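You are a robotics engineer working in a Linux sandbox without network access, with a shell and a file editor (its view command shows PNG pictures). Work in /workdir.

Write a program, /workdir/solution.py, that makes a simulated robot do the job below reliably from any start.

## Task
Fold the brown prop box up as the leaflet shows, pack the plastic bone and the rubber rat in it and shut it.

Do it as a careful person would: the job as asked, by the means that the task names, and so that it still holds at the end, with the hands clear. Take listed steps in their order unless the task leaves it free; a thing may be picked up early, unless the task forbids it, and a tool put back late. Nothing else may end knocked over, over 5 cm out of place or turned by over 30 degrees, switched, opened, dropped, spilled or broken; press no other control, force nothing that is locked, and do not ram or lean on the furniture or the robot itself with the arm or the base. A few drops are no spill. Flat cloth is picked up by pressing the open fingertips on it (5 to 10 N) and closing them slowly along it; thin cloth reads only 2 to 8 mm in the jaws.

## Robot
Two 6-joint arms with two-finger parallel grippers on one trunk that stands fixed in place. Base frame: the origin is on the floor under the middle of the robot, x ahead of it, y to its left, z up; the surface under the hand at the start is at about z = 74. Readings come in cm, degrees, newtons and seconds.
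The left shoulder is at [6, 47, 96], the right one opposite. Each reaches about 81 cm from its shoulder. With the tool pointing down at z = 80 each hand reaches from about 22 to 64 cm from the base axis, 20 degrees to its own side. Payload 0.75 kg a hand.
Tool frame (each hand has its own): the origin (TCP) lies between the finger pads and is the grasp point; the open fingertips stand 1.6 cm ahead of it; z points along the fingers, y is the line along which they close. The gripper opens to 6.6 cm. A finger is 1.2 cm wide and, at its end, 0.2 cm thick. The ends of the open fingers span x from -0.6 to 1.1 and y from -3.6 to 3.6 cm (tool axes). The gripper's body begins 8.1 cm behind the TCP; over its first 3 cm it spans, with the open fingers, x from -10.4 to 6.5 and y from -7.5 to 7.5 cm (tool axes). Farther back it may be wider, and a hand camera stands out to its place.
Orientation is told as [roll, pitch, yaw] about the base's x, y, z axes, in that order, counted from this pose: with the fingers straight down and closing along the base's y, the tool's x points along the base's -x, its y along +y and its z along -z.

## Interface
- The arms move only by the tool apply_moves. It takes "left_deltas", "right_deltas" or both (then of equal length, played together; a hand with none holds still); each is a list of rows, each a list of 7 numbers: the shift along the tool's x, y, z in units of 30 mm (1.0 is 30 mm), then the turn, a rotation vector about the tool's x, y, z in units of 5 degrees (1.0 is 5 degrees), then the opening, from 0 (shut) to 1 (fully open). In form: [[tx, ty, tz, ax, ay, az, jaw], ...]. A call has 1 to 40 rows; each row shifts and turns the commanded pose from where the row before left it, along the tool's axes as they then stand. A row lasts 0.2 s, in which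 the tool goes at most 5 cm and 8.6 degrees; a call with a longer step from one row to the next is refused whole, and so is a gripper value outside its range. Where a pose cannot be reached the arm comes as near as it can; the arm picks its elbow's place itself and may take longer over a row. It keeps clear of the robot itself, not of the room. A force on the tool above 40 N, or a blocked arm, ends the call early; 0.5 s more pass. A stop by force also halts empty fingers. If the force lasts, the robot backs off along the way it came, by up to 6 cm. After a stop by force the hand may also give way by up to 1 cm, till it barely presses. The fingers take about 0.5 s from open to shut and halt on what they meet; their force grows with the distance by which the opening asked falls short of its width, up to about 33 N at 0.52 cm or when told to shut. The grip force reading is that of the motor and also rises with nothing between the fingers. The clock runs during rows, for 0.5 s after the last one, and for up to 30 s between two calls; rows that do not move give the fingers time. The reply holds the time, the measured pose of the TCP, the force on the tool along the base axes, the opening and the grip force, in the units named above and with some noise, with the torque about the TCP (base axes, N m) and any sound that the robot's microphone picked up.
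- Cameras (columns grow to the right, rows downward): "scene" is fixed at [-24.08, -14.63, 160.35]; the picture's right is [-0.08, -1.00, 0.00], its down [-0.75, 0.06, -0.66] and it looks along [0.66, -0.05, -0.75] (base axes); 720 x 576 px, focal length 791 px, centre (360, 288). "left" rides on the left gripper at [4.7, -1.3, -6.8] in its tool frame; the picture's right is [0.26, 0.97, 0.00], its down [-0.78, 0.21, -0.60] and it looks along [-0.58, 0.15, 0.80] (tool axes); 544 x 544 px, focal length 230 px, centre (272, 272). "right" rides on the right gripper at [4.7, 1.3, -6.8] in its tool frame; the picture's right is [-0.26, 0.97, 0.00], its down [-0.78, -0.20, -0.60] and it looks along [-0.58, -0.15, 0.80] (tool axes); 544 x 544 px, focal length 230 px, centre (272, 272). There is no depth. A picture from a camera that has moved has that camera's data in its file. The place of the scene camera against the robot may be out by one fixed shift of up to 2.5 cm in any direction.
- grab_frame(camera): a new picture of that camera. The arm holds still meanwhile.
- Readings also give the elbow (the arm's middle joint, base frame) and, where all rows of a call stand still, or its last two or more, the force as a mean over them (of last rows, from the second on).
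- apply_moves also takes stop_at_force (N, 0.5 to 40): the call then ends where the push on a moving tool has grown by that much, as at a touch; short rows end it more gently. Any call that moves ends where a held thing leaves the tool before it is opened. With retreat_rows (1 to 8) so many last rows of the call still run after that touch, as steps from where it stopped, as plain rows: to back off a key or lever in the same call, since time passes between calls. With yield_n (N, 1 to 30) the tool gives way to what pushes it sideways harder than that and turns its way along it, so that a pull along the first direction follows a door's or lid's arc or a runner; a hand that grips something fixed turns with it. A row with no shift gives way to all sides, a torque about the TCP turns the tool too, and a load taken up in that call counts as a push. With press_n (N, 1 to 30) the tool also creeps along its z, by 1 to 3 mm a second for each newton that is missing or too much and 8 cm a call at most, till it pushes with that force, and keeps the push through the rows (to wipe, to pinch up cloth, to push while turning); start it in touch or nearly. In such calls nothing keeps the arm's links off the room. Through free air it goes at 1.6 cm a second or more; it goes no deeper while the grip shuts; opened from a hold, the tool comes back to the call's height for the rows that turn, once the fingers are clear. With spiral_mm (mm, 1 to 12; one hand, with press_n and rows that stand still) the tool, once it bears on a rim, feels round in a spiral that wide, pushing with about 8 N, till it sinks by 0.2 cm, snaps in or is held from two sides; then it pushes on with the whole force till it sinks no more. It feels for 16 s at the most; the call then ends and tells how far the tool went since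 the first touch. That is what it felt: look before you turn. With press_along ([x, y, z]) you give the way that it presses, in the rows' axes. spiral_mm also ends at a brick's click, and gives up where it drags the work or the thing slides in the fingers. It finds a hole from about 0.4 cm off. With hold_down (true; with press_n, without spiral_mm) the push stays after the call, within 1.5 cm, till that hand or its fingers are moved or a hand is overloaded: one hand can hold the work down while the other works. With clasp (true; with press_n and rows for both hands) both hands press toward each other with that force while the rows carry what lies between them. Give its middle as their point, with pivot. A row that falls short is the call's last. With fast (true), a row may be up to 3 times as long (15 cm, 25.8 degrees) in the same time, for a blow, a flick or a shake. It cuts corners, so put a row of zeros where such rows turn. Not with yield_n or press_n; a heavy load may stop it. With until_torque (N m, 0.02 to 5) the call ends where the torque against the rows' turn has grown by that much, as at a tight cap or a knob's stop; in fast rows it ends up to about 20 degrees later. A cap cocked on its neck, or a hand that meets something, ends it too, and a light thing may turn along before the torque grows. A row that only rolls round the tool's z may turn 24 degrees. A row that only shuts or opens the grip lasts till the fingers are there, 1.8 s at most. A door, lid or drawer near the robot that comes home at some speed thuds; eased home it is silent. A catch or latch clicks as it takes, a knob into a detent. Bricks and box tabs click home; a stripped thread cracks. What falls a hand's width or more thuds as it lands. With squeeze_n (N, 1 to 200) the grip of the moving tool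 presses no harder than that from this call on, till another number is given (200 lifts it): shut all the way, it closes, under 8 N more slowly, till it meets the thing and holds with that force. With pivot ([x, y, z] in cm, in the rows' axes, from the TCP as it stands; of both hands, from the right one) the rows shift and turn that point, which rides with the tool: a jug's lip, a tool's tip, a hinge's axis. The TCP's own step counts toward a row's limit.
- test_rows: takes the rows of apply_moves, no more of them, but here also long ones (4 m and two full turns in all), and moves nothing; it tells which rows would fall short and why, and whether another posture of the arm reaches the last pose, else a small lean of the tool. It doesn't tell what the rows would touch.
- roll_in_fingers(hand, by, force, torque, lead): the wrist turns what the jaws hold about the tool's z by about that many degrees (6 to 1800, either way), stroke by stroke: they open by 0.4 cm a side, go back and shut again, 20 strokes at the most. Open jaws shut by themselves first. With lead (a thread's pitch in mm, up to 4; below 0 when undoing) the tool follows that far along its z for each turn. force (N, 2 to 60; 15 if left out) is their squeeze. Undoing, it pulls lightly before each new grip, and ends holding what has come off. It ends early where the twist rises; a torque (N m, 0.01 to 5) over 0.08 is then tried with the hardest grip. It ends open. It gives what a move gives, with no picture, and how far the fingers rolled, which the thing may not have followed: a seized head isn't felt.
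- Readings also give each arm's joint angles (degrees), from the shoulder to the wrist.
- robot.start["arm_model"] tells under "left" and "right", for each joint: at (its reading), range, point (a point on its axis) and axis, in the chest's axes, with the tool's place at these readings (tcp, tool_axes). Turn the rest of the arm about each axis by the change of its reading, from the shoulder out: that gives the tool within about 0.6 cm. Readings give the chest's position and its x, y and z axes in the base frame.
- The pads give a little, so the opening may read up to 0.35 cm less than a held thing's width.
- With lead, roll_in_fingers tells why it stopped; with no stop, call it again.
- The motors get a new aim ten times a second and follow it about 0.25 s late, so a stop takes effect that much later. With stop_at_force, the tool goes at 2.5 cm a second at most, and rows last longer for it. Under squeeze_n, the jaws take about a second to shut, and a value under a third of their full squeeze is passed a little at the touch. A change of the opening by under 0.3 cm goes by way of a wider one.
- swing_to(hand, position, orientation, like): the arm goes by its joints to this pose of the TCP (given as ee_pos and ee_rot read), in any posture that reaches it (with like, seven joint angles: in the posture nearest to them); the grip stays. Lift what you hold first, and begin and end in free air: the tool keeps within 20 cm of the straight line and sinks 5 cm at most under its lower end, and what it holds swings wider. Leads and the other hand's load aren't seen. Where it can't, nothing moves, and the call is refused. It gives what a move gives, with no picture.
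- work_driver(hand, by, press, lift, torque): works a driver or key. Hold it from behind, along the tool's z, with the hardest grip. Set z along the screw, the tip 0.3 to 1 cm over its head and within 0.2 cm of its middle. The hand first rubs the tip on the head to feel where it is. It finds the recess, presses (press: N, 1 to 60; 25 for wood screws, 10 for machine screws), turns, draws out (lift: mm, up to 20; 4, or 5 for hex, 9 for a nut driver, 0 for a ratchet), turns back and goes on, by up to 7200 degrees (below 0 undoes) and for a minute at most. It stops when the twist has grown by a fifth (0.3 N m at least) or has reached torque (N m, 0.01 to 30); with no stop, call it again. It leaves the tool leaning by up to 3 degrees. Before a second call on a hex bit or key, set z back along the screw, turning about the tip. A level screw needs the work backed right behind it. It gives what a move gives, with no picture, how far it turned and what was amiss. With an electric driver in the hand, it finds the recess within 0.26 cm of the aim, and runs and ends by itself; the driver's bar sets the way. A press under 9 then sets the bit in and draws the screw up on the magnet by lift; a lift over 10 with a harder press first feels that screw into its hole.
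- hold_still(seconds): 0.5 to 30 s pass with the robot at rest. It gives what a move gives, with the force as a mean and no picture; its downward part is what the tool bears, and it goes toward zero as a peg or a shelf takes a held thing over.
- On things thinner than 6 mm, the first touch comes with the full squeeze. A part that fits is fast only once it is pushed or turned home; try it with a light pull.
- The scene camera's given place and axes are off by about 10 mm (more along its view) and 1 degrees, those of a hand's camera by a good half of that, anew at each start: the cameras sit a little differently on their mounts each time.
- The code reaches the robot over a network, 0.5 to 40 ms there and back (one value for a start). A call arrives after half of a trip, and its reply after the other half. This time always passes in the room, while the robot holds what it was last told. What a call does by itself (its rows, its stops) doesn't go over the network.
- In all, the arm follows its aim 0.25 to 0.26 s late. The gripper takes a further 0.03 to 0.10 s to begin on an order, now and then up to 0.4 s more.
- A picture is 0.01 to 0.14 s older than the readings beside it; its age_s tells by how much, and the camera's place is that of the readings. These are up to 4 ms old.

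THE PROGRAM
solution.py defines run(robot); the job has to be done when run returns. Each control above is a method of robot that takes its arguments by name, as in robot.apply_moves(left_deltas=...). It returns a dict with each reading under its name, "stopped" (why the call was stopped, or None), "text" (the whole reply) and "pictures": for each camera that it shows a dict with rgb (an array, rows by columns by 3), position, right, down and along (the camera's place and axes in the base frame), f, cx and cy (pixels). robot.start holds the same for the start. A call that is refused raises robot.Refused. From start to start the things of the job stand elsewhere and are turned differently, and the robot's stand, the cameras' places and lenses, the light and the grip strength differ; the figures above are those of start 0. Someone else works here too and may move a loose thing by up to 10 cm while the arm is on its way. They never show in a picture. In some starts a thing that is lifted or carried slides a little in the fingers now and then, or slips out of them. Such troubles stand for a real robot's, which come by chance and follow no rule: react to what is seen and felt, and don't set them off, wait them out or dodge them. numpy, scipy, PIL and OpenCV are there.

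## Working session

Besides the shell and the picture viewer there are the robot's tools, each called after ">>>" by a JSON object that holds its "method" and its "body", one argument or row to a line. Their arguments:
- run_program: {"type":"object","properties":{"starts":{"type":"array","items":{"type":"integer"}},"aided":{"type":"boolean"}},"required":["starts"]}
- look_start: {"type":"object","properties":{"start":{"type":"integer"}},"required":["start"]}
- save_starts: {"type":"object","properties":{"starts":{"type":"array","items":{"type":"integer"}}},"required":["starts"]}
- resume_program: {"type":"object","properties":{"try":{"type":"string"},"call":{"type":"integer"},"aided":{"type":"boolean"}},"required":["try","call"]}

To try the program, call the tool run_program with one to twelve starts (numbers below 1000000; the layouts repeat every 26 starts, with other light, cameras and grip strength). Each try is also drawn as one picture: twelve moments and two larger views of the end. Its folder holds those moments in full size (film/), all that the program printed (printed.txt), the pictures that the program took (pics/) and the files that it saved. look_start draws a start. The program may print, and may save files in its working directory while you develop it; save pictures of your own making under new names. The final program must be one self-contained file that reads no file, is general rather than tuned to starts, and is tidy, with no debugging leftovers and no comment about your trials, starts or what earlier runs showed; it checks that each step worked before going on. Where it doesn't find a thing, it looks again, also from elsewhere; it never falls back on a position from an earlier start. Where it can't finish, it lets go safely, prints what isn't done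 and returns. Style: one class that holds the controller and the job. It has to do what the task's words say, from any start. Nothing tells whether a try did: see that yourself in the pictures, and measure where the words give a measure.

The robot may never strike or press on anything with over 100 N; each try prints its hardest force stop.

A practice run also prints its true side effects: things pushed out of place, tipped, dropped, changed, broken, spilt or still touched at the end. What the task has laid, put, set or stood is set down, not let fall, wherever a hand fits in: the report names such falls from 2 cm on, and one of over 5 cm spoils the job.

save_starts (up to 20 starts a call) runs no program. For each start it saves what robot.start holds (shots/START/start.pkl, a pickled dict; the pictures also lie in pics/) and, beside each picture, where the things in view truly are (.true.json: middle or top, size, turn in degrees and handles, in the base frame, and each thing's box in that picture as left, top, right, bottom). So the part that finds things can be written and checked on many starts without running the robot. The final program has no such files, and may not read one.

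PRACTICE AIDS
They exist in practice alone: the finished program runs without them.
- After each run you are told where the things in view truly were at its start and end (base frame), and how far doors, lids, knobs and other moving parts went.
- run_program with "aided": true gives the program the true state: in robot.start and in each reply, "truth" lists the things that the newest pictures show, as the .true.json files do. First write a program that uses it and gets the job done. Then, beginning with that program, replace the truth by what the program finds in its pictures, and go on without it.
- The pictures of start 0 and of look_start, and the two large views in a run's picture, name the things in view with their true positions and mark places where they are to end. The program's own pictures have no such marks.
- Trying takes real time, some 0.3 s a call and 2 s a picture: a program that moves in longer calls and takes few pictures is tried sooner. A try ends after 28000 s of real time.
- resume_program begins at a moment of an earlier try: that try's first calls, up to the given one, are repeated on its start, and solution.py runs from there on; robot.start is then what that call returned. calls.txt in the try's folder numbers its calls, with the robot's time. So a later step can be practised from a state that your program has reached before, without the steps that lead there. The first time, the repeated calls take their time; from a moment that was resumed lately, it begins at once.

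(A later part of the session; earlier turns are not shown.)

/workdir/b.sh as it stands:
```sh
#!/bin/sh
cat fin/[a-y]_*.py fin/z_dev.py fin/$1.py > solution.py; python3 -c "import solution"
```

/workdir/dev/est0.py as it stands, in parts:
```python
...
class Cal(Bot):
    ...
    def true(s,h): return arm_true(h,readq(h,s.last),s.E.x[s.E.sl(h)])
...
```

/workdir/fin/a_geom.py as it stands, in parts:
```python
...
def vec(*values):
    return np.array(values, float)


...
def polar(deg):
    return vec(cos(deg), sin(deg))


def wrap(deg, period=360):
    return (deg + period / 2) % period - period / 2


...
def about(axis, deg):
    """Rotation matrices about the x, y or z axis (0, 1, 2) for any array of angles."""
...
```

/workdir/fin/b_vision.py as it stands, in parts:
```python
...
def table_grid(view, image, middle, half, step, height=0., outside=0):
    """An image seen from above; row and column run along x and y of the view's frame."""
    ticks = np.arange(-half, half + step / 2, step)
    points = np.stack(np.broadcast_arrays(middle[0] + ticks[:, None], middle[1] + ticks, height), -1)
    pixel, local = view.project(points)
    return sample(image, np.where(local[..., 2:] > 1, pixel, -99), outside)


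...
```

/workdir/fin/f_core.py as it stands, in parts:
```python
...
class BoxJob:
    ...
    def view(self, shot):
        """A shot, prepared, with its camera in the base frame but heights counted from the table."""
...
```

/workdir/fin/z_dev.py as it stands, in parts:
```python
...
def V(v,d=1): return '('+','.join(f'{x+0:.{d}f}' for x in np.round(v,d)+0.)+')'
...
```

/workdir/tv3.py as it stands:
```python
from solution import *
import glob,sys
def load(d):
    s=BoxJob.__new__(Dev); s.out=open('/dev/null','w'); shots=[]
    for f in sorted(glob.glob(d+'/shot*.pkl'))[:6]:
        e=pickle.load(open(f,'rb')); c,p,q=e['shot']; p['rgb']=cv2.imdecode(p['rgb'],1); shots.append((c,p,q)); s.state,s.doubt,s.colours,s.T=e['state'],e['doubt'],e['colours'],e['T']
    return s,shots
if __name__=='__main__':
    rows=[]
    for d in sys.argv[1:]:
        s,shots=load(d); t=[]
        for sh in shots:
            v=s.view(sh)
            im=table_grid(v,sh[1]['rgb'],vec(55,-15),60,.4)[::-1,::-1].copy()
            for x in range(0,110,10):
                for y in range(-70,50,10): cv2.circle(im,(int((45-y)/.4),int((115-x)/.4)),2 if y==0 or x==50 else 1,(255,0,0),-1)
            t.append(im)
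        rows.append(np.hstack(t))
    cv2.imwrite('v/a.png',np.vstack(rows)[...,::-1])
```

```bash
cd /workdir; for r in 050 051 052 053 054; do echo "== $r"; sed -n '/BEGIN/,$p' runs/${r}_start15/log.txt | grep -v -e ^FLAP -e '^look' | cut -c1-165 | head -44; done
```

```text
== 050
BEGIN
#393  l (-6.6,29.1,25.4) e(-0.1,-0.4,0.0) F(5,-14,2) w2.7 | rs=90 rfe=90 fw=90 wt=80 rbe=77 iw=99 ls=90 lfe=90 lbe=78 B(0.0,0.0)0 
#395 over r (0.1,8.0,11.9) e(0.1,0.1,-0.1) F(14,11,-3) w0.0 |  B(0.0,0.0)0 
#397 top5 r (-0.2,7.9,5.1) e(-0.2,0.0,-0.2) F(-1,0,12) w0.0 |  B(0.0,0.0)0 t1 
F(-1,0,12)g26 80.4 98.7 89.5
#399 top15 r (-0.2,7.9,5.1) e(-0.2,0.0,-0.2) F(-13,-10,17) w0.0 | wt=88 iw=91 B(0.0,0.0)0 t1 
F(-13,-10,17)g26 88.2 91.0 89.4
#401 top25 r (-0.2,7.8,5.0) e(-0.2,-0.1,-0.3) F(1,2,28) w0.0 | wt=95 iw=86 B(0.0,0.0)0 
F(1,2,28)g26 95.0 85.5 89.5
#410 left lid wing [0 ui-1.8 w0.4,-1.3 14/59 d-0.1F(0,2,20)g0 ] -> llw=14 B(-0.3,0.1)0
#415 left lid wing [14 ui-2.1 w-1.0,-1.0 54/78 d-0.7F(4,1,21)g9 ] -> llw=26 B(-0.9,0.5)-4
#421 left lid wing [26 ui-2.3 w-1.0,-0.6 69/98 d-0.6F(7,1,21)g9 shut 70 d-0.6F(7,-1,25)g19 ] -> llw=35 B(-1.5,0.5)-3
#427 left lid wing [35 ui-2.4 w-1.2,0.1 80/114 d-0.7F(6,-3,22)g9 shut 80 d-0.7F(8,3,25)g19 ] ->  B(-1.5,0.5)-3
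#433 left lid wing [36 ui-2.4 w-1.1,-1.3 117/114 d-0.1F(10,4,18)g0 shut 107 d-0.5F(7,-2,21)g0 ] -> llw=60 B(-0.9,0.3)-2
  !436 r (-9.3,-23.1,4.4) e(-0.1,0.3,4.4) F(3,2,6) w6.6 right OUT: row 4 (row 4: the arm would meet the robot's body; short by 1.2 cm and 0.0 degr
  !437 r (-9.3,-23.2,4.4) e(-0.6,0.2,4.4) F(2,1,6) w6.6 right OUT: row 1 (row 1: the arm would meet the robot's body; short by 0.6 cm and 1.0 degr
  !438 r (-9.3,-23.2,4.4) e(-1.5,-0.3,2.1) F(3,3,4) w5.1 right OUT: row 1 (row 1: the arm would meet the robot's body; short by 0.3 cm and 1.0 degr
#440 right lid wing [1 ui-1.8 w0.9,0.1 1/60 d0.0F(3,3,4)g0 ] ->  B(0.0,0.0)0
  !441 r (-9.5,-23.5,4.7) e(-0.4,-0.1,4.7) F(3,2,6) w6.6 right OUT: row 2 (row 2: the arm would meet the robot's body; short by 0.6 cm and 0.0 degr
  !442 r (-9.6,-23.5,4.7) e(-0.8,-0.1,4.7) F(3,3,6) w6.6 right OUT: row 1 (row 1: the arm would meet the robot's body; short by 0.6 cm and 1.0 degr
  !443 r (-9.6,-23.5,4.7) e(-1.8,-0.7,2.4) F(0,0,5) w4.8 right OUT: row 1 (row 1: the arm would meet the robot's body; short by 0.6 cm and 1.0 degr
#445 right lid wing [1 ui-1.8 w0.8,-0.2 1/60 d0.0F(0,0,5)g0 ] ->  B(0.2,0.1)0
  !446 r (-9.7,-23.6,4.7) e(-0.6,-0.2,4.7) F(3,2,6) w6.6 right OUT: row 2 (row 2: the arm would meet the robot's body; short by 0.7 cm and 0.0 degr
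  !447 r (-9.7,-23.6,4.7) e(-1.0,-0.2,4.7) F(1,1,5) w6.6 right OUT: row 1 (row 1: the arm would meet the robot's body; short by 0.6 cm and 1.0 degr
  !448 r (-9.7,-23.6,4.6) e(-2.0,-0.8,2.4) F(0,0,5) w4.8 right OUT: row 1 (row 1: the arm would meet the robot's body; short by 0.3 cm and 1.0 degr
#450 right lid wing [1 ui-1.8 w0.8,-0.2 1/60 d0.0F(0,0,5)g0 ] ->  B(0.1,0.0)0
  !451 r (-9.5,-23.3,3.6) e(-0.3,0.1,3.6) F(4,2,6) w6.6 right OUT: row 3 (row 3: the arm would meet the robot's body; short by 1.1 cm and 1.0 degr
  !452 r (-9.5,-23.3,3.5) e(-0.8,0.1,3.5) F(3,1,6) w6.6 right OUT: row 1 (row 1: the arm would meet the robot's body; short by 0.6 cm and 1.0 degr
  !453 r (-9.6,-23.4,3.5) e(-1.8,-0.6,1.3) F(0,0,5) w5.7 right OUT: row 1 (row 1: the arm would meet the robot's body; short by 0.4 cm and 1.0 degr
  !456 r (-9.4,-23.6,6.0) e(-0.1,-0.3,0.0) F(8,8,-5) w6.6 [stop 9 ]
#456 right lid wing [1 ui-1.8 w0.8,0.7 1/60 d0.0F(0,0,5)g0 ] ->  B(0.8,0.2)0
  !457 r (-9.0,-23.3,1.1) e(0.2,0.1,1.1) F(-6,-6,5) w6.6 right OUT: row 6 (row 6: the arm would meet the robot's body; short by 0.9 cm and 1.0 degr
  !458 r (-9.0,-23.2,1.2) e(-0.2,0.1,1.1) F(-6,-6,6) w6.6 right OUT: row 1 (row 1: the arm would meet the robot's body; short by 0.5 cm and 1.0 degr
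  !459 r (-9.0,-23.1,1.1) e(-1.1,-0.3,-1.2) F(-3,-5,6) w5.1 right OUT: row 2 (row 2: the arm would meet the robot's body; short by 0.4 cm and 1.0 degr
  !461 r (-8.9,-23.0,1.1) e(0.4,0.1,-5.0) F(-4,-3,5) w3.9 right OUT: row 1 (row 1: the arm would meet the robot's body; short by 0.3 cm and 1.0 degr
#461 right lid wing [1 ui-1.8 w0.9,0.1 1/60 d0.0F(-3,-5,6)g0 ] ->  B(0.0,0.0)0
#468 lid flap [0 ui-1.8 w0.0,-0.1 64/60 d0.2F(-13,-15,31)g10 ] -> lf=34 B(0.2,1.0)0
#474 lid flap [34 ui-2.4 w-1.0,-1.3 137/114 d0.1F(-9,-8,22)g0 shut 122 d0.0F(-1,-4,27)g0 ] -> lf=72 B(0.1,0.1)0
== 051
BEGIN
#479 shove (0.0,-4.0,0.0) (8.4,-5.5,0.0) 14 rs=90 rfe=90 fw=89 wt=93 rbe=76 iw=86 ls=90 lfe=90 lbe=78 llw=59 lf=72 B(8.2,-5.0)-4
#488 fold left lid wing -3.8 59.2: 114:112F(13,5,1)g0d-0.2z-0.0 168:159F(-12,-6,23)g12d-0.2z0.1 -> llw=94 B(-0.6,0.3)-4
#495 right lid wing [1 ui-1.8 w-0.4,-0.3 60/60 d0.1F(-19,-8,28)g9 ] -> rlw=32 B(0.6,0.3)2
#501 right lid wing [32 ui-2.4 w-0.2,-1.2 126/110 d0.0F(-10,-6,19)g0 shut 130 d-0.1F(-17,-9,25)g0 ] -> rlw=76 B(0.4,0.0)0
#507 fold right lid wing -4.3 76.0: 120:119F(-16,-5,23)g0d0.0z0.0 168:169F(9,5,5)g0d-0.1z-0.1 -> rlw=100 B(0.4,0.1)-1
#518 ear left back ear 1 | 78 105:102/89g0(0.6,0.3)-3 132:126/89g0(1.0,0.7)-7 t1 160:140/89g17(2.4,1.6)-15 -> 83.1 lbe=83 B(0.0,0.0)0
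#528 ear right back ear 10 | 76 104:102/90g0(0.2,0.0)0 132:127/89g0(0.1,-0.1)1 t2 160:145/89g17(-2.1,1.7)17 t2 -> 86.2 rbe=86 B(0.0,0.0)0
== 052
BEGIN
#533 shove (0.0,0.0,0.0) (-4.2,-1.1,0.0) 12 rs=90 rfe=90 fw=89 wt=93 rbe=86 iw=86 ls=90 lfe=90 lbe=82 rlw=100 llw=94 lf=71 B(-3.2,-0.9)3
holder -0.10576999532231568
  !536 l (-0.5,2.6,13.0) e(0.6,0.4,11.8) F(-17,29,13) w0.0 left OUT: row 1 (row 1: the arm would meet the other arm; short by 4.5 cm and 2.0 degrees)
#537 hold l (-0.5,2.5,12.9) e(0.6,0.4,12.8) F(-15,28,13) w0.0 |  B(0.0,0.0)0 left OUT: row 1 (row 1: the arm would meet the other arm; short by 2.8 cm and 2.0 degree
#538 over r (0.1,-32.5,8.5) e(0.1,0.2,-0.2) F(13,0,-5) w3.5 |  B(0.0,0.0)0 
#540 pinch r (-0.1,-30.3,1.9) e(-0.1,0.2,-0.2) F(-1,0,3) w0.2 |  B(0.3,-0.2)0 
#541 lift r (0.2,-29.4,7.9) e(0.2,-0.1,0.1) F(0,0,-9) w0.2 |  B(1.1,0.0)-1 t7 
    F(-5,6,2)g26k0.8 F(0,0,-9)g17 2.0 2.3 73.0 94.0 99.8 89.5 89.5 82.5 92.9 (1.1,0.0)-1 t7
#544 lift r (0.0,-26.0,13.8) e(0.0,-0.2,-0.2) F(-10,-7,-2) w0.2 | bw=3 l=3 lf=80 B(1.0,1.7)-1 t15 
    F(-5,6,2)g26 F(-10,-7,-2)g18 2.7 3.1 79.6 94.0 99.8 89.5 89.5 82.5 92.9 (1.0,1.7)-1 t15
#547 lift r (0.0,-17.0,20.8) e(0.0,-0.1,0.1) F(-11,-15,-2) w0.2 | lf=92 B(0.8,7.3)-1 t27 
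    F(-3,6,2)g26 F(-11,-15,-2)g17 3.5 4.1 91.9 94.0 99.8 89.5 89.5 82.5 92.9 (0.8,7.3)-1 t27
#550 lift r (0.1,-11.7,22.1) e(0.1,-0.2,0.0) F(-12,-20,-1) w0.2 | lf=101 B(0.7,11.6)0 t29 
    F(-3,5,1)g26 F(-12,-20,-1)g18 3.7 4.5 101.3 94.0 99.8 89.5 89.5 82.5 92.9 (0.7,11.6)0 t29
#554 off r (0.0,-23.4,20.3) e(0.0,-0.1,0.1) F(0,-2,-9) w3.5 | bw=-0 l=0 lf=72 B(0.8,2.4)0 
    F(-5,5,2)g26 F(0,-2,-9)g0 -0.3 0.2 71.9 94.0 99.8 89.5 89.5 82.5 92.9 (0.8,2.4)0
#560 over l (-1.1,6.4,11.2) e(0.0,0.0,0.0) F(-2,1,0) w1.1 |  B(0.0,0.0)0 [stop 22  arm was blocked; the commanded pose is now the measured one][stop 23 mething out
  !564 l (0.6,5.6,8.2) e(0.0,0.0,0.0) F(8,-7,-3) w1.1 [stop 3  arm was blocked; the commanded pose is now the measured one][stop 4  arm was bloc
#567 touch l (2.0,5.1,5.8) e(-3.0,-3.1,0.7) F(-21,-7,9) w1.1 |  B(0.0,0.0)0 [stop 3  arm was blocked; the commanded pose is now the measured one][stop 3 mething outs
#569 hold l (1.5,5.6,4.7) e(-3.5,-2.8,-0.1) F(7,-30,5) w0.8 |  B(-0.2,0.1)0 [stop 7 ]the left forearm leant on something, up to 29 N
[np.float64(-60.7), np.float64(-65.5), -99, np.float64(-45.7), np.float64(-46.9), -99]
#570 behind r (-2.1,-36.0,24.0) e(-0.1,0.0,0.0) F(13,-2,0) w0.0 |  B(-0.1,0.0)0 t1 the left forearm leant on something, up to 29 N
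  !576 r (-1.4,-33.2,2.9) e(0.0,0.0,0.0) F(-5,2,3) w0.0 [stop 13 mething outside); the commanded pose is now the measured one]rehold6[stop 13 ]reh
#582 u0 r (-0.7,-33.2,3.0) e(0.0,0.0,0.0) F(0,1,2) w0.0 |  B(-0.4,0.3)0 [stop 2 ]rehold9[stop 3 ]rehold10[stop 4 ]rehold6the left forearm leant on something, up t
    F(0,-22,6)g0 F(-1,-1,3)g0 -1.0 0.0 71.8 94.0 99.8 89.6 89.6 82.4 93.2 (-0.4,0.3)0
#590 u1 r (-0.1,-33.2,3.0) e(0.0,0.0,0.0) F(-5,2,2) w0.0 |  B(-0.4,0.4)0 [stop 2 ]rehold8[stop 3 ]rehold10[stop 4 ]rehold11the left forearm leant on something, up 
    F(-15,-12,11)g0 F(-4,3,2)g0 -1.0 0.0 71.7 94.0 99.8 89.6 89.6 82.4 93.1 (-0.4,0.4)0
#593 u2 r (-2.6,-1.8,15.6) e(-0.6,0.0,-0.1) F(-11,-7,2) w0.0 |  B(-0.4,0.4)0 the left forearm leant on something, up to 24 N hardest press of base, trunk or arm so f
    F(-15,-13,10)g0 F(-11,-7,2)g0 -0.0 0.0 71.7 94.0 99.8 89.6 89.6 82.4 93.1 (-0.4,0.4)0
#596 u3 r (-2.3,3.7,13.2) e(-0.3,-0.2,-0.3) F(-15,-15,-2) w6.6 |  B(-0.5,0.4)0 the left forearm leant on something, up to 24 N hardest press of base, trunk or arm so
    F(-14,-14,10)g0 F(-15,-15,-2)g0 -0.0 0.0 71.7 94.0 99.8 89.6 89.6 82.4 93.1 (-0.5,0.4)0
#599 u4 r (-1.0,1.8,9.1) e(1.0,-1.6,-0.3) F(-17,-20,0) w6.6 |  B(-0.5,0.4)0 the left forearm leant on something, up to 24 N hardest press of base, trunk or arm so fa
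    F(-13,-13,10)g0 F(-17,-20,0)g0 -0.0 0.0 71.7 94.0 99.8 89.6 89.6 82.4 93.1 (-0.5,0.4)0
#607 u5 r (-0.5,1.2,9.6) e(-0.2,0.1,-0.1) F(6,4,5) w6.4 |  B(-0.4,0.4)0 [stop 2 ]rehold8[stop 3 n the other arm); the commanded pose is now the measured one]rehol
    F(-18,-7,10)g0 F(3,2,3)g0 -0.4 0.1 71.7 93.9 99.8 89.6 89.6 82.4 93.4 (-0.4,0.4)0
no reach right [-2.    4.45  6.71] [54.37 68.2  21.   -5.73 99.01 54.88]
== 053
BEGIN
#538 shove (0.0,0.0,0.0) (-2.5,-2.6,0.0) 14 rs=90 rfe=90 fw=89 wt=93 rbe=86 iw=86 ls=90 lfe=90 lbe=82 rlw=100 llw=94 lf=71 B(-1.9,-1.8)2
#539  r (-4.5,-30.9,22.0) e(0.1,0.0,-0.1) F(13,3,1) w0.0 |  B(0.0,0.0)0 
holder -0.3545724587263379
#543 hold l (-1.1,2.4,-0.1) e(-0.1,0.3,-0.3) F(-1,4,23) w0.0 |  B(0.0,0.0)0 
#544 over r (0.0,-32.7,8.5) e(0.0,0.1,-0.2) F(3,-1,5) w3.5 |  B(0.0,0.0)0 
#546 pinch r (-0.1,-30.3,2.0) e(-0.1,0.2,0.0) F(2,-1,6) w0.2 |  B(0.0,0.0)0 
#547 lift r (0.0,-28.9,8.0) e(0.0,0.3,0.1) F(-2,1,-11) w0.2 | bw=10 l=8 lf=66 B(0.0,0.0)0 
    F(-1,2,24)g26 F(-2,1,-11)g17 10.3 7.7 66.3 94.0 99.8 89.5 89.5 82.5 92.8 (0.0,0.0)0
#550 lift r (-0.1,-25.5,14.0) e(-0.1,0.3,0.0) F(-12,-6,-2) w0.2 | bw=25 l=13 lf=63 B(0.0,0.0)0 
    F(0,1,24)g26 F(-12,-6,-2)g17 24.8 12.6 63.2 94.0 99.8 89.5 89.5 82.7 92.8 (0.0,0.0)0
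#553 lift r (-0.2,-16.7,20.6) e(-0.2,0.2,-0.1) F(-13,-13,-3) w0.2 | bw=53 lbe=87 lf=60 B(0.0,0.0)0 
    F(-1,1,23)g25 F(-13,-13,-3)g17 53.3 13.8 59.5 94.0 99.8 89.4 89.5 86.9 92.8 (0.0,0.0)0
#556 lift r (-0.2,-11.0,22.1) e(-0.2,0.5,0.0) F(-15,-18,-3) w0.2 | bw=70 lf=57 B(0.0,0.0)0 
    F(0,0,24)g26 F(-15,-18,-3)g16 69.8 12.4 56.8 94.0 99.8 89.4 89.5 88.2 92.8 (0.0,0.0)0
#560 off r (-0.1,-23.2,20.3) e(-0.1,0.1,0.1) F(0,-1,-9) w3.5 | bw=28 lbe=84 l=1 lf=71 B(0.1,0.0)1 
    F(0,1,23)g26 F(0,-1,-9)g0 28.1 0.8 70.8 94.0 99.8 89.5 89.5 83.5 92.8 (0.1,0.0)1
#564 over l (-5.0,12.6,10.4) e(0.0,0.2,-0.2) F(11,-12,-7) w1.1 |  B(0.0,0.0)0 
#567 touch l (-5.0,8.2,5.1) e(0.0,0.0,0.0) F(-7,13,6) w1.1 |  B(0.0,-0.1)0 
#568 hold l (-5.2,8.7,4.4) e(-0.2,0.2,-0.4) F(8,-10,20) w1.4 |  B(0.0,0.0)0 
[np.float64(-55.0), np.float64(-60.6), np.float64(-52.2), np.float64(-5.4), np.float64(4.1), np.float64(-26.4)]
#569 behind r (2.7,-36.0,23.7) e(0.2,0.0,-0.3) F(-12,7,-3) w0.0 |  B(0.0,0.0)0 t1 
#571 u0 r (2.6,-27.2,5.5) e(0.1,0.0,0.0) F(4,-3,3) w0.0 |  B(0.0,0.0)0 t1 
    F(0,-2,20)g9 F(4,-3,3)g2 27.3 0.5 70.8 94.0 99.8 89.5 89.5 83.5 92.8 (0.0,0.0)0 t1
#574 u1 r (2.4,-11.4,18.4) e(-0.1,0.0,0.1) F(-2,-1,-9) w0.0 | bw=73 lbe=88 l=9 B(0.0,0.0)0 t2 
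    F(0,-1,21)g9 F(-2,-1,-9)g2 72.7 8.7 70.8 94.0 99.8 89.6 89.6 88.4 92.8 (0.0,0.0)0 t2
#577 u2 r (2.6,-2.1,15.7) e(0.1,0.0,0.0) F(-11,-7,4) w0.0 | rbe=90 bw=90 l=30 B(0.0,0.0)0 t1 
    F(1,-2,21)g10 F(-11,-7,4)g2 90.5 30.5 70.8 94.0 99.8 89.6 89.6 90.0 92.8 (0.0,0.0)0 t1
#580 u3 r (2.6,3.2,13.4) e(0.1,-0.3,-0.1) F(-12,-12,-1) w6.6 | l=50 B(0.0,0.0)0 t2 
    F(0,-1,21)g9 F(-12,-12,-1)g1 90.5 49.5 70.7 94.0 99.8 89.6 89.6 90.0 93.0 (0.0,0.0)0 t2
#583 u4 r (3.1,2.0,9.6) e(0.6,-1.0,0.2) F(-13,-11,2) w6.6 | bw=84 l=67 lf=118 B(0.0,0.0)0 
    F(-1,-1,20)g10 F(-13,-11,2)g0 83.7 67.2 117.7 93.6 99.7 89.6 89.6 89.2 93.0 (0.0,0.0)0
#586 u5 r (3.2,2.7,7.6) e(0.6,-1.1,0.2) F(-16,-13,3) w6.6 | l=76 B(0.0,0.0)0 
    F(-1,-1,21)g10 F(-16,-13,3)g0 85.4 75.6 118.2 93.1 99.3 89.6 89.6 89.3 93.0 (0.0,0.0)0
#589 u6 r (3.2,3.4,6.3) e(0.6,-1.0,0.1) F(-13,-17,6) w6.6 | bw=89 l=79 lf=121 B(0.0,0.0)0 
    F(-1,0,22)g9 F(-13,-17,6)g0 89.3 78.7 120.7 93.1 99.2 89.6 89.6 89.5 93.0 (0.0,0.0)0
#596 u7 r (2.9,5.4,7.0) e(0.4,0.0,1.4) F(4,3,6) w6.6 | l=84 lf=96 B(0.7,1.2)4 [stop 8 ]rehold22[stop 9 ]rehold20
    F(-1,-1,21)g20 F(4,3,6)g0 88.7 84.2 96.0 93.1 99.2 89.7 89.7 89.5 94.0 (0.7,1.2)4
#600 up r (2.5,2.9,15.3) e(0.0,-0.1,0.3) F(2,2,-7) w6.6 | l=87 lf=91 B(0.7,1.2)4 
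    F(-2,1,22)g20 F(2,2,-7)g0 87.0 87.2 90.6 93.1 99.2 89.8 89.8 89.4 94.7 (0.7,1.2)4
  !604 l (-4.9,8.3,13.5) e(0.1,-0.2,0.7) F(-1,1,-8) w1.1 [stop 8 ng left the tool; the commanded pose is now the measured one]
#605 wait 20 bw=78 l=59 lf=73 B(0.2,-1.3)1
    F(2,-4,-6)g0 F(1,0,0)g0 78.5 58.9 72.7 93.1 99.2 89.8 89.8 88.8 94.7 (0.2,-1.3)1
== 054
BEGIN
#583 u0 r (2.7,2.6,9.7) e(0.2,-0.4,0.2) F(-13,-13,1) w6.6 | rs=90 rfe=90 fw=89 wt=93 rbe=89 iw=86 bw=84 ls=90 lfe=90 lbe=89 rlw=100 l=69 llw=94 lf=108 B(0.0,0.0)0 
    F(-2,-2,22)g9 F(-13,-13,1)g0 84.2 68.8 107.5 93.9 99.8 (0.0,0.0)0
#585 u1 r (2.8,3.4,7.6) e(0.3,-0.5,0.2) F(-16,-17,2) w6.6 | l=77 B(0.0,0.0)0 
    F(0,0,20)g9 F(-16,-17,2)g0 85.7 76.9 106.9 93.8 99.6 (0.0,0.0)0
#587 u2 r (2.8,3.9,6.2) e(0.3,-0.5,0.0) F(-14,-18,2) w6.6 | bw=88 l=81 B(0.0,0.0)0 
    F(-1,0,20)g9 F(-14,-18,2)g0 88.3 81.2 105.9 93.8 99.6 (0.0,0.0)0
#589 left off l (-5.2,14.4,10.4) e(-0.2,0.0,-0.2) F(9,-11,-8) w1.1 |  B(0.0,0.0)0 
    F(9,-11,-8)g0 F(-10,-14,2)g0 89.1 80.6 105.9 93.8 99.6 (0.0,0.0)0
#591  l (-12.7,34.8,25.3) e(-0.1,0.0,-0.1) F(3,-3,-7) w1.1 |  B(0.0,0.0)0 
#592 press r (2.7,5.2,6.6) e(0.2,-0.1,0.1) F(17,20,-3) w6.6 | l=79 lf=102 B(-0.1,1.1)0 
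    F(4,-3,-5)g0 F(17,20,-3)g0 90.5 78.6 101.7 93.8 99.6 (-0.1,1.1)0
#594 press r (3.1,5.7,8.1) e(0.6,0.1,2.3) F(6,7,14) w6.6 | l=75 lf=98 B(0.5,1.7)-1 
    F(4,-4,-4)g0 F(6,7,14)g1 90.5 75.3 98.2 93.8 99.6 (0.5,1.7)-1
#596 press r (2.5,5.5,5.5) e(0.0,-0.1,-0.2) F(13,13,0) w6.6 | l=93 lf=87 B(-0.2,1.2)0 
    F(4,-4,-4)g0 F(13,13,0)g0 89.3 93.1 87.0 93.8 99.6 (-0.2,1.2)0
#598 press r (2.5,5.3,5.6) e(0.0,-0.3,0.0) F(1,0,2) w6.6 |  B(-0.2,1.2)0 
    F(4,-3,-3)g0 F(1,0,2)g0 87.9 94.4 85.4 93.8 99.6 (-0.2,1.2)0
#601 up r (2.6,5.6,6.0) e(0.1,0.0,0.0) F(-2,-3,-8) w6.6 |  B(-0.3,1.2)0 
    F(4,-3,-1)g0 F(-2,-3,-8)g0 87.6 94.7 85.0 93.8 99.6 (-0.3,1.2)0
#603 up r (2.5,5.7,6.5) e(0.0,0.1,-0.1) F(-2,-2,-8) w6.6 |  B(-0.3,1.2)0 
    F(3,-4,-1)g0 F(-2,-2,-8)g0 87.6 94.7 85.0 93.8 99.6 (-0.3,1.2)0
#605 up r (2.5,5.7,7.4) e(0.0,0.1,-0.1) F(0,-1,-9) w6.6 |  B(-0.3,1.2)0 
    F(3,-3,-2)g0 F(0,-1,-9)g0 87.6 94.7 85.0 93.8 99.6 (-0.3,1.2)0
#607 up r (2.5,5.8,9.2) e(0.0,0.2,0.2) F(-1,1,-8) w6.6 |  B(-0.3,1.2)0 
    F(3,-3,-1)g0 F(-1,1,-8)g0 87.6 94.7 85.0 93.8 99.6 (-0.3,1.2)0
#609 up r (2.4,5.7,15.1) e(0.0,0.1,0.1) F(0,-1,-8) w6.6 |  B(-0.3,1.2)0 
    F(3,-2,-2)g0 F(0,-1,-8)g0 87.6 94.7 85.0 93.8 99.6 (-0.3,1.2)0
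#611 wait 20  B(-0.3,1.2)0
    F(1,-3,-1)g0 F(4,4,-4)g0 87.6 94.7 85.0 93.8 99.6 (-0.3,1.2)0
```

```bash
cd /workdir; ./b.sh x1; cat > tv4.py <<'E'
from tv3 import *
rows=[]
for d in sys.argv[1:]:
    s,shots=load(d); t=[]
    for sh in (shots[0],shots[2],shots[5]):
        v=s.view(sh)
        g=lambda im,o=0: table_grid(v,im,vec(50,-10),56,.4,outside=o)[::-1,::-1]
        for im,k in ((v.warmth,500),(v.tint,800)):
            t.append(cv2.applyColorMap(np.clip(128+k*g(cv2.blur(im,(3,3)),-1),0,255).astype(np.uint8),cv2.COLORMAP_JET))
    rows.append(np.hstack(t)); print(s.colours)
cv2.imwrite('v/a.png',np.vstack(rows))
E
python3 tv4.py runs/055_start{26,27,33,43,46}; python3 - <<'E'
import json,glob
f=sorted(glob.glob('/workdir/shots/15/**/*.true.json',recursive=True)); print(f)
for t in json.load(open(f[-1])) if isinstance(json.load(open(f[-1])),list) else json.load(open(f[-1]))['things']:
    if 'prop box ' not in t['name']: print(t)
E
```

```text
{'scene': array([0.11, 0.37, 4.93]), 'right': array([0.1 , 0.37, 4.65])}
{'scene': array([0.05, 0.31, 4.94]), 'right': array([0.06, 0.32, 4.73])}
{'scene': array([0.06, 0.32, 4.92]), 'right': array([0.09, 0.38, 4.86])}
{'scene': array([0.13, 0.42, 4.91]), 'right': array([0.06, 0.29, 4.73])}
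{'scene': array([-0.01,  0.17,  4.97]), 'right': array([0.06, 0.31, 4.78])}
['/workdir/shots/15/pics/000_left.true.json', '/workdir/shots/15/pics/000_right.true.json', '/workdir/shots/15/pics/000_scene.true.json']
{'name': 'brown prop box', 'centre': [40.5, -20.6, 74.1], 'size': [16.3, 17.3, 0.3], 'yaw': 171.0, 'tilt': 0, 'foot_top_z': [74.0, 74.3], 'box': [282, 255, 425, 360]}
{'name': 'plastic bone', 'centre': [35.2, 7.5, 75.2], 'size': [12.4, 4.0, 2.4], 'yaw': -18.0, 'tilt': 0, 'foot_top_z': [74.0, 76.4], 'box': [214, 193, 288, 218]}
{'name': 'rubber rat', 'centre': [54.8, 8.9, 75.3], 'size': [11.1, 4.6, 2.7], 'yaw': -136.0, 'tilt': 0, 'foot_top_z': [73.9, 76.6], 'box': [335, 160, 370, 192]}
```

View /workdir/v/a.png

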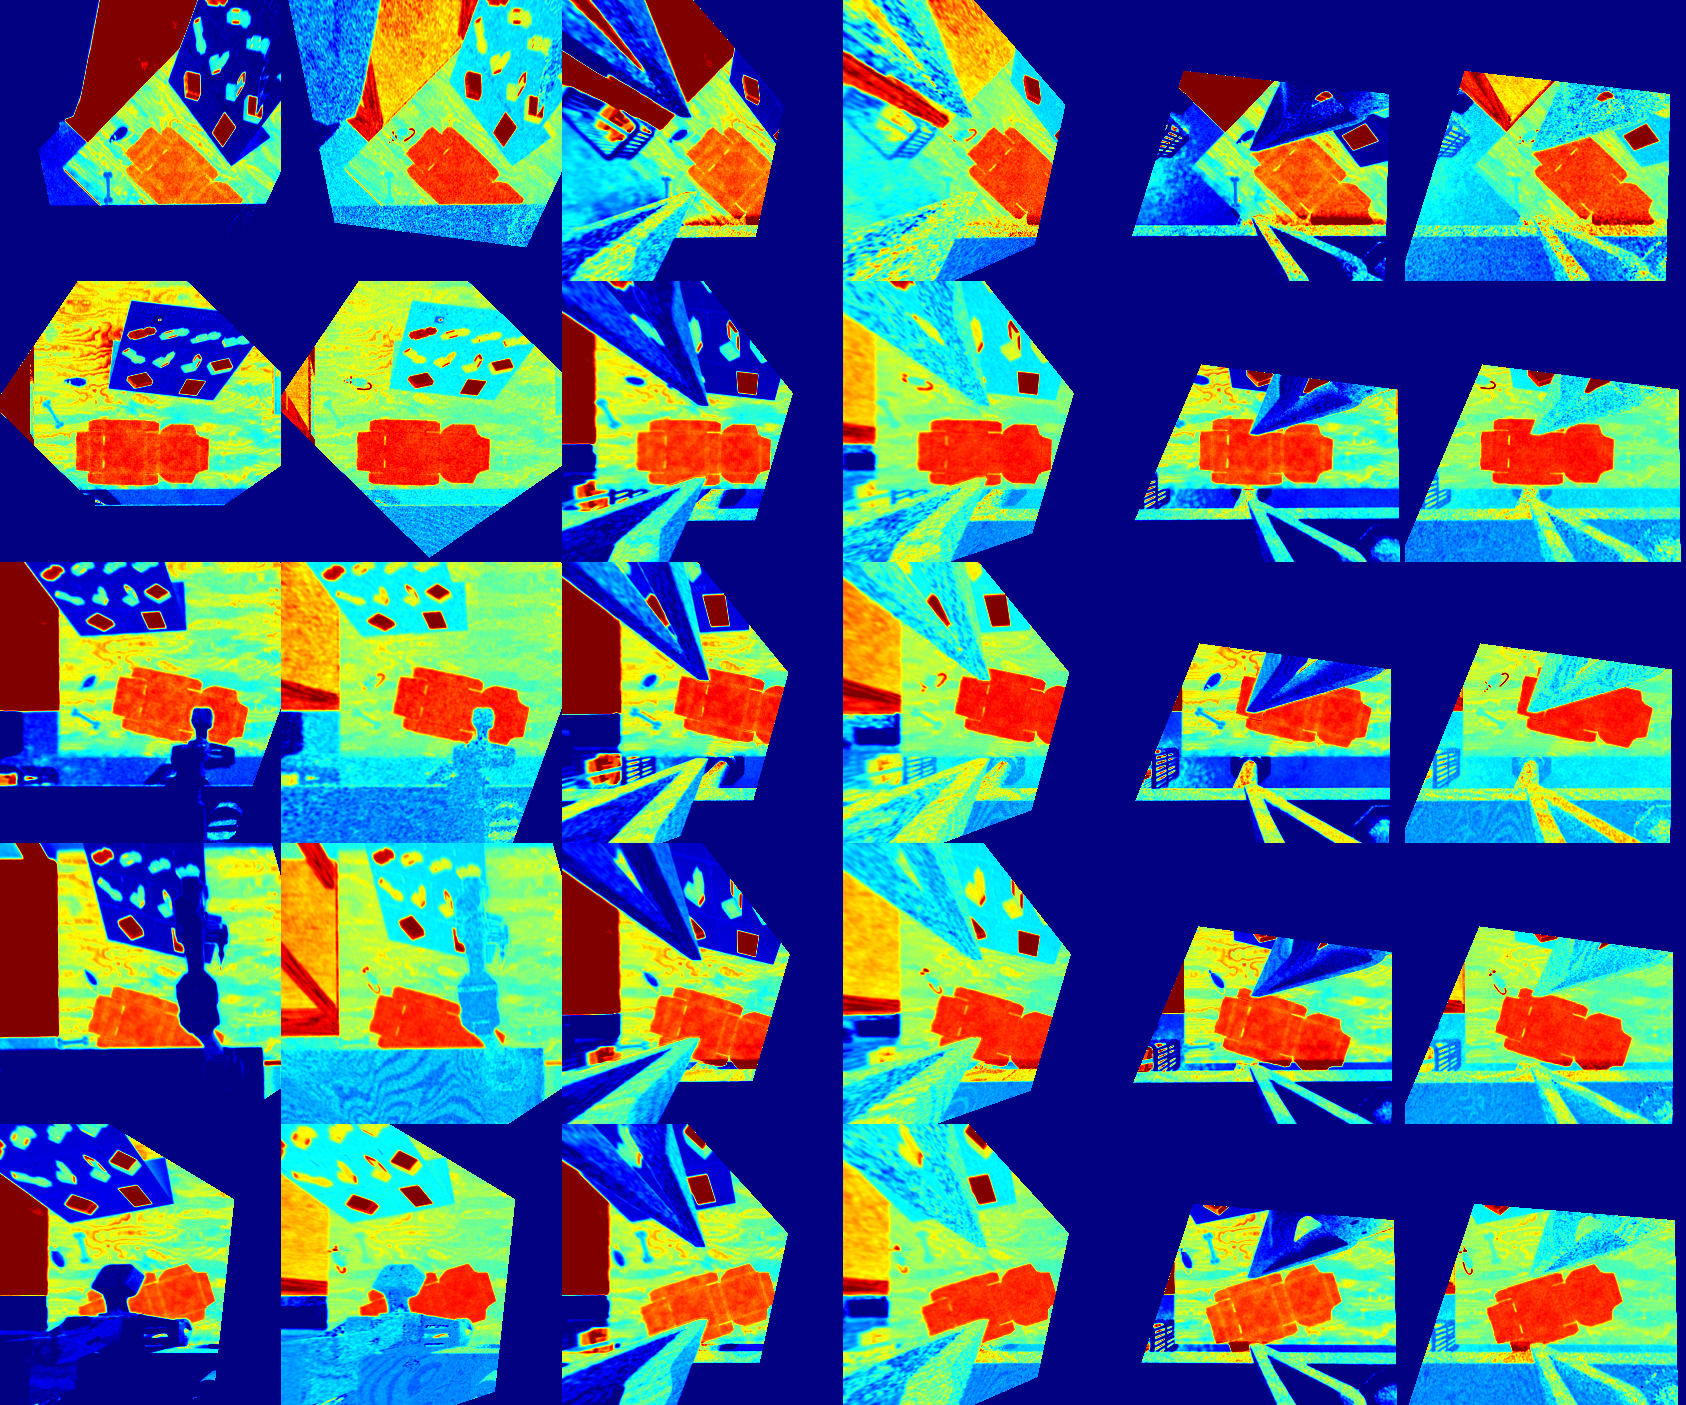

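```bash
cd /workdir; cat > fin/c_room.py <<'E'


# ---------------------------------------------------------------- seeing the table and the loose things

BONE, RAT = 'plastic bone', 'rubber rat'
ITEM_SHAPES = {BONE: [(x, 0, .8) for x in np.arange(-4, 4.1, .25)] + [(x, y, 1.15) for x in (-5.05, 5.05) for y in (-.85, .85)],
               RAT: [(x, 0, 1.85 - .075 * x * x) for x in np.arange(-3.5, 3.6, .25)]}     # discs: x, y, radius
PLAN_MIDDLE, PLAN_HALF = vec(45, -10), 65      # the floor plan has one cell per cm


def is_table(view):
    """Where a picture shows the table top or card."""
    warmth = cv2.blur(view.warmth, (5, 5))
    return ((warmth > -.085) & (warmth < .24) & (view.hidden < .1)).astype(np.float32)


def find_item(view, name, middle, half):
    """The best match for a loose thing within `half` of `middle`: its likeness (to 1) and (x, y, yaw)."""
    step, size = .3, 28
    dark = cv2.morphologyEx((view.light < -.75).astype(np.uint8), cv2.MORPH_OPEN, np.ones((3, 3)))
    parts = cv2.connectedComponents(dark)[1]
    own = np.isin(parts, np.r_[parts[[0, -1]].ravel(), parts[:, [0, -1]].ravel()]) & (parts > 0)
    feature = np.maximum(view.light, -.15) - 2 * view.warmth if name == BONE else np.minimum(-view.light, 1.1) - 2 * view.warmth
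    reach = (int(half / step) + size) * step
    feature, shown, ground = (table_grid(view, x.astype(np.float32), middle, reach, step, 1.3) for x in (feature, ~own, is_table(view)))
    cells = np.moveaxis(np.mgrid[-size:size + 1, -size:size + 1], 0, -1) * step
    discs, best = np.array(ITEM_SHAPES[name]), (0, None)
    for yaw in range(0, 180, 6):
        outside = (np.linalg.norm(cells[:, :, None] - discs[:, :2] @ about(2, yaw)[:2, :2].T, axis=-1) - discs[:, 2]).min(-1)
        window, shape = outside < 2, np.clip(.5 - outside / .5, 0, 1)
        shape = window * (shape - shape[window].mean())

        def average(image, kernel):
            return cv2.matchTemplate(image, (kernel / abs(kernel).sum()).astype(np.float32), cv2.TM_CCORR)

        variance = np.maximum(average(feature ** 2, window) - average(feature, window) ** 2, 0) + (.06 if name == BONE else .2) ** 2
        score = average(feature, shape) * abs(shape[window]).mean() / shape[window].std() / np.sqrt(variance)
        score *= (average(shown, outside < .3) > .97) * np.minimum(1, .5 + average(ground, window & (outside > 1)))
        at = np.unravel_index(score.argmax(), score.shape)
        if score[at] > best[0]:
            best = score[at], vec(*(middle + (vec(*at) + size) * step - reach), yaw)
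    return best


def item_points(pose):
    """Points along a loose thing's middle line; it reaches about 2.3 cm from them."""
    return pose[:2] + np.arange(-4, 4.1, 2)[:, None] * polar(pose[2])


def depth_in(mask):
    """Distance to a mask's edge, negative outside it."""
    inside, outside = (cv2.distanceTransform(m.astype(np.uint8), cv2.DIST_L2, 5) for m in (mask, ~mask))
    return inside - outside + .5 - mask


def floor_plan(image, points):
    cells = np.clip(np.rint(points[..., :2] - PLAN_MIDDLE + PLAN_HALF).astype(int), 0, 2 * PLAN_HALF)
    return image[cells[..., 0], cells[..., 1]]


def map_room(views, covered):
    """Two floor plans: how far inside the free table top a place is, and how far from whatever stands on or beside it."""
    def votes(test):
        return sum(table_grid(v, test(v).astype(np.float32), PLAN_MIDDLE, PLAN_HALF, 1) for v in views)

    def tidy(mask, first, then):
        mask = cv2.morphologyEx(mask.astype(np.uint8), first, np.ones((3, 3)))
        return cv2.morphologyEx(mask, then, np.ones((5, 5)))

    seen, bare, timber = votes(lambda v: v.hidden < .1), votes(is_table), votes(lambda v: cv2.blur(v.warmth, (5, 5)) > .27)
    cells = np.moveaxis(np.indices(seen.shape), 0, -1) + PLAN_MIDDLE - PLAN_HALF
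    free = tidy((bare > .5 * seen + .1) | (cKDTree(covered).query(cells)[0] < 2.6), cv2.MORPH_OPEN, cv2.MORPH_CLOSE)
    parts = cv2.connectedComponents(cv2.morphologyEx(free, cv2.MORPH_OPEN, np.ones((5, 5))))[1]
    free = parts == np.bincount(parts[parts > 0]).argmax()
    beside = tidy(~free & (timber > .4 * seen + .1) & (cells[..., 0] > 30), cv2.MORPH_CLOSE, cv2.MORPH_OPEN)
    behind = cv2.morphologyEx((~free & (free.cumsum(0) > 14)).astype(np.uint8), cv2.MORPH_OPEN, np.ones((5, 5)))
    return depth_in(free), depth_in(np.maximum.accumulate(beside | behind) == 0)
E
./b.sh x1; cat > tv5.py <<'E'
from tv3 import *
rows=[]
for d in sys.argv[1:]:
    s,shots=load(d); views=[s.view(sh) for sh in shots]; items={}; t0=time.time()
    for n in (BONE,RAT):
        r=[find_item(v,n,vec(48,5),30) for v in views]; T=s.T[n]
        print(d[-2:],n[-4:],*[f'{sc:.2f}'+(V([*(p[:2]-T['centre'][:2]),wrap(p[2]-T['yaw'],180)],0) if sc else '') for sc,p in r]); items[n]=max(r,key=lambda x:x[0])[1]
    tab,room=map_room(views,np.vstack([item_points(p) for p in items.values()]))
    im=sum(table_grid(v,sh[1]['rgb'].astype(np.float32)*(1-v.hidden[...,None]),PLAN_MIDDLE,PLAN_HALF,1/3) for v,sh in zip(views,shots))/(1e-3+sum(table_grid(v,1-v.hidden,PLAN_MIDDLE,PLAN_HALF,1/3) for v in views))[...,None]
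    im=im.clip(0,255).astype(np.uint8)
    for m,c in ((tab>0,(0,255,0)),(room<0,(255,0,0))):
        m=cv2.resize(m.astype(np.uint8),im.shape[:2],interpolation=0); cv2.drawContours(im,cv2.findContours(m,cv2.RETR_LIST,1)[0],-1,c,1)
    rows.append(im[::-1,::-1]); pickle.dump((tab,room,items,s.state),open(f'v/map{int(d.split("start")[1])%26}.pkl','wb'))
print(time.time()-t0)
rows+=[0*rows[0]]*(-len(rows)%4)
cv2.imwrite('v/a.png',np.vstack([np.hstack(rows[i:i+4]) for i in range(0,len(rows),4)])[...,::-1])
E
python3 tv5.py runs/055_start*
```

```text
26 bone 0.73(1,1,-1) 0.59(0,2,-1) 0.52(17,19,-43) 0.63(0,2,-1) 0.49(16,26,-43) 0.68(0,0,-1)
26  rat 0.82(0,2,1) 0.84(0,2,-5) 0.86(0,2,-5) 0.86(0,2,-5) 0.37(-5,30,85) 0.58(0,1,7)
27 bone 0.83(-1,0,-1) 0.54(12,-7,47) 0.80(-1,1,-1) 0.80(-1,1,-1) 0.81(-1,1,-1) 0.50(-4,-7,71)
27  rat 0.84(0,1,-2) 0.84(0,1,-8) 0.86(0,1,-8) 0.43(-12,9,-56) 0.84(0,1,-8) 0.44(-44,13,64)
33 bone 0.87(0,1,1) 0.83(0,2,1) 0.85(0,1,1) 0.86(0,1,1) 0.84(0,1,1) 0.86(0,1,1)
33  rat 0.86(0,1,-4) 0.72(-1,1,-10) 0.80(0,1,-10) 0.83(0,1,-4) 0.81(0,1,-4) 0.84(0,1,-4)
38 bone 0.62(-1,1,5) 0.45(33,-17,83) 0.74(-1,1,-1) 0.80(-1,1,-1) 0.82(-1,1,-1) 0.77(0,-1,-1)
38  rat 0.70(0,-1,8) 0.46(-32,-22,74) 0.66(0,0,8) 0.76(-1,0,14) 0.75(0,0,8) 0.46(-21,-3,-28)
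43 bone 0.61(0,1,2) 0.58(23,-9,-34) 0.60(-1,1,2) 0.59(23,-9,-40) 0.74(-1,1,2) 0.69(-1,0,2)
43  rat 0.85(0,0,-2) 0.85(0,0,10) 0.86(0,0,10) 0.85(0,1,4) 0.85(0,1,4) 0.84(0,0,-2)
46 bone 0.84(-1,1,-4) 0.83(0,1,2) 0.88(0,1,2) 0.86(0,1,2) 0.86(0,1,2) 0.87(-1,0,2)
46  rat 0.68(0,-2,4) 0.67(0,-1,4) 0.80(0,-1,4) 0.84(0,-1,4) 0.83(0,-1,10) 0.85(0,-2,4)
49 bone 0.58(1,0,-3) 0.58(1,1,-9) 0.69(1,1,-3) 0.76(1,0,-3) 0.77(1,0,-3) 0.82(0,0,-3)
49  rat 0.62(-20,-3,16) 0.58(-20,-2,16) 0.62(1,-1,-2) 0.53(-20,-3,16) 0.85(1,-1,4) 0.50(-20,-2,16)
50 bone 0.78(0,0,-1) 0.59(0,1,-1) 0.63(0,1,-1) 0.68(0,1,-1) 0.69(0,1,-1) 0.70(0,1,-1)
50  rat 0.83(1,0,2) 0.84(1,0,2) 0.85(1,0,-4) 0.53(-14,30,14) 0.54(-14,30,14) 0.53(-14,30,14)
2.251230001449585
```

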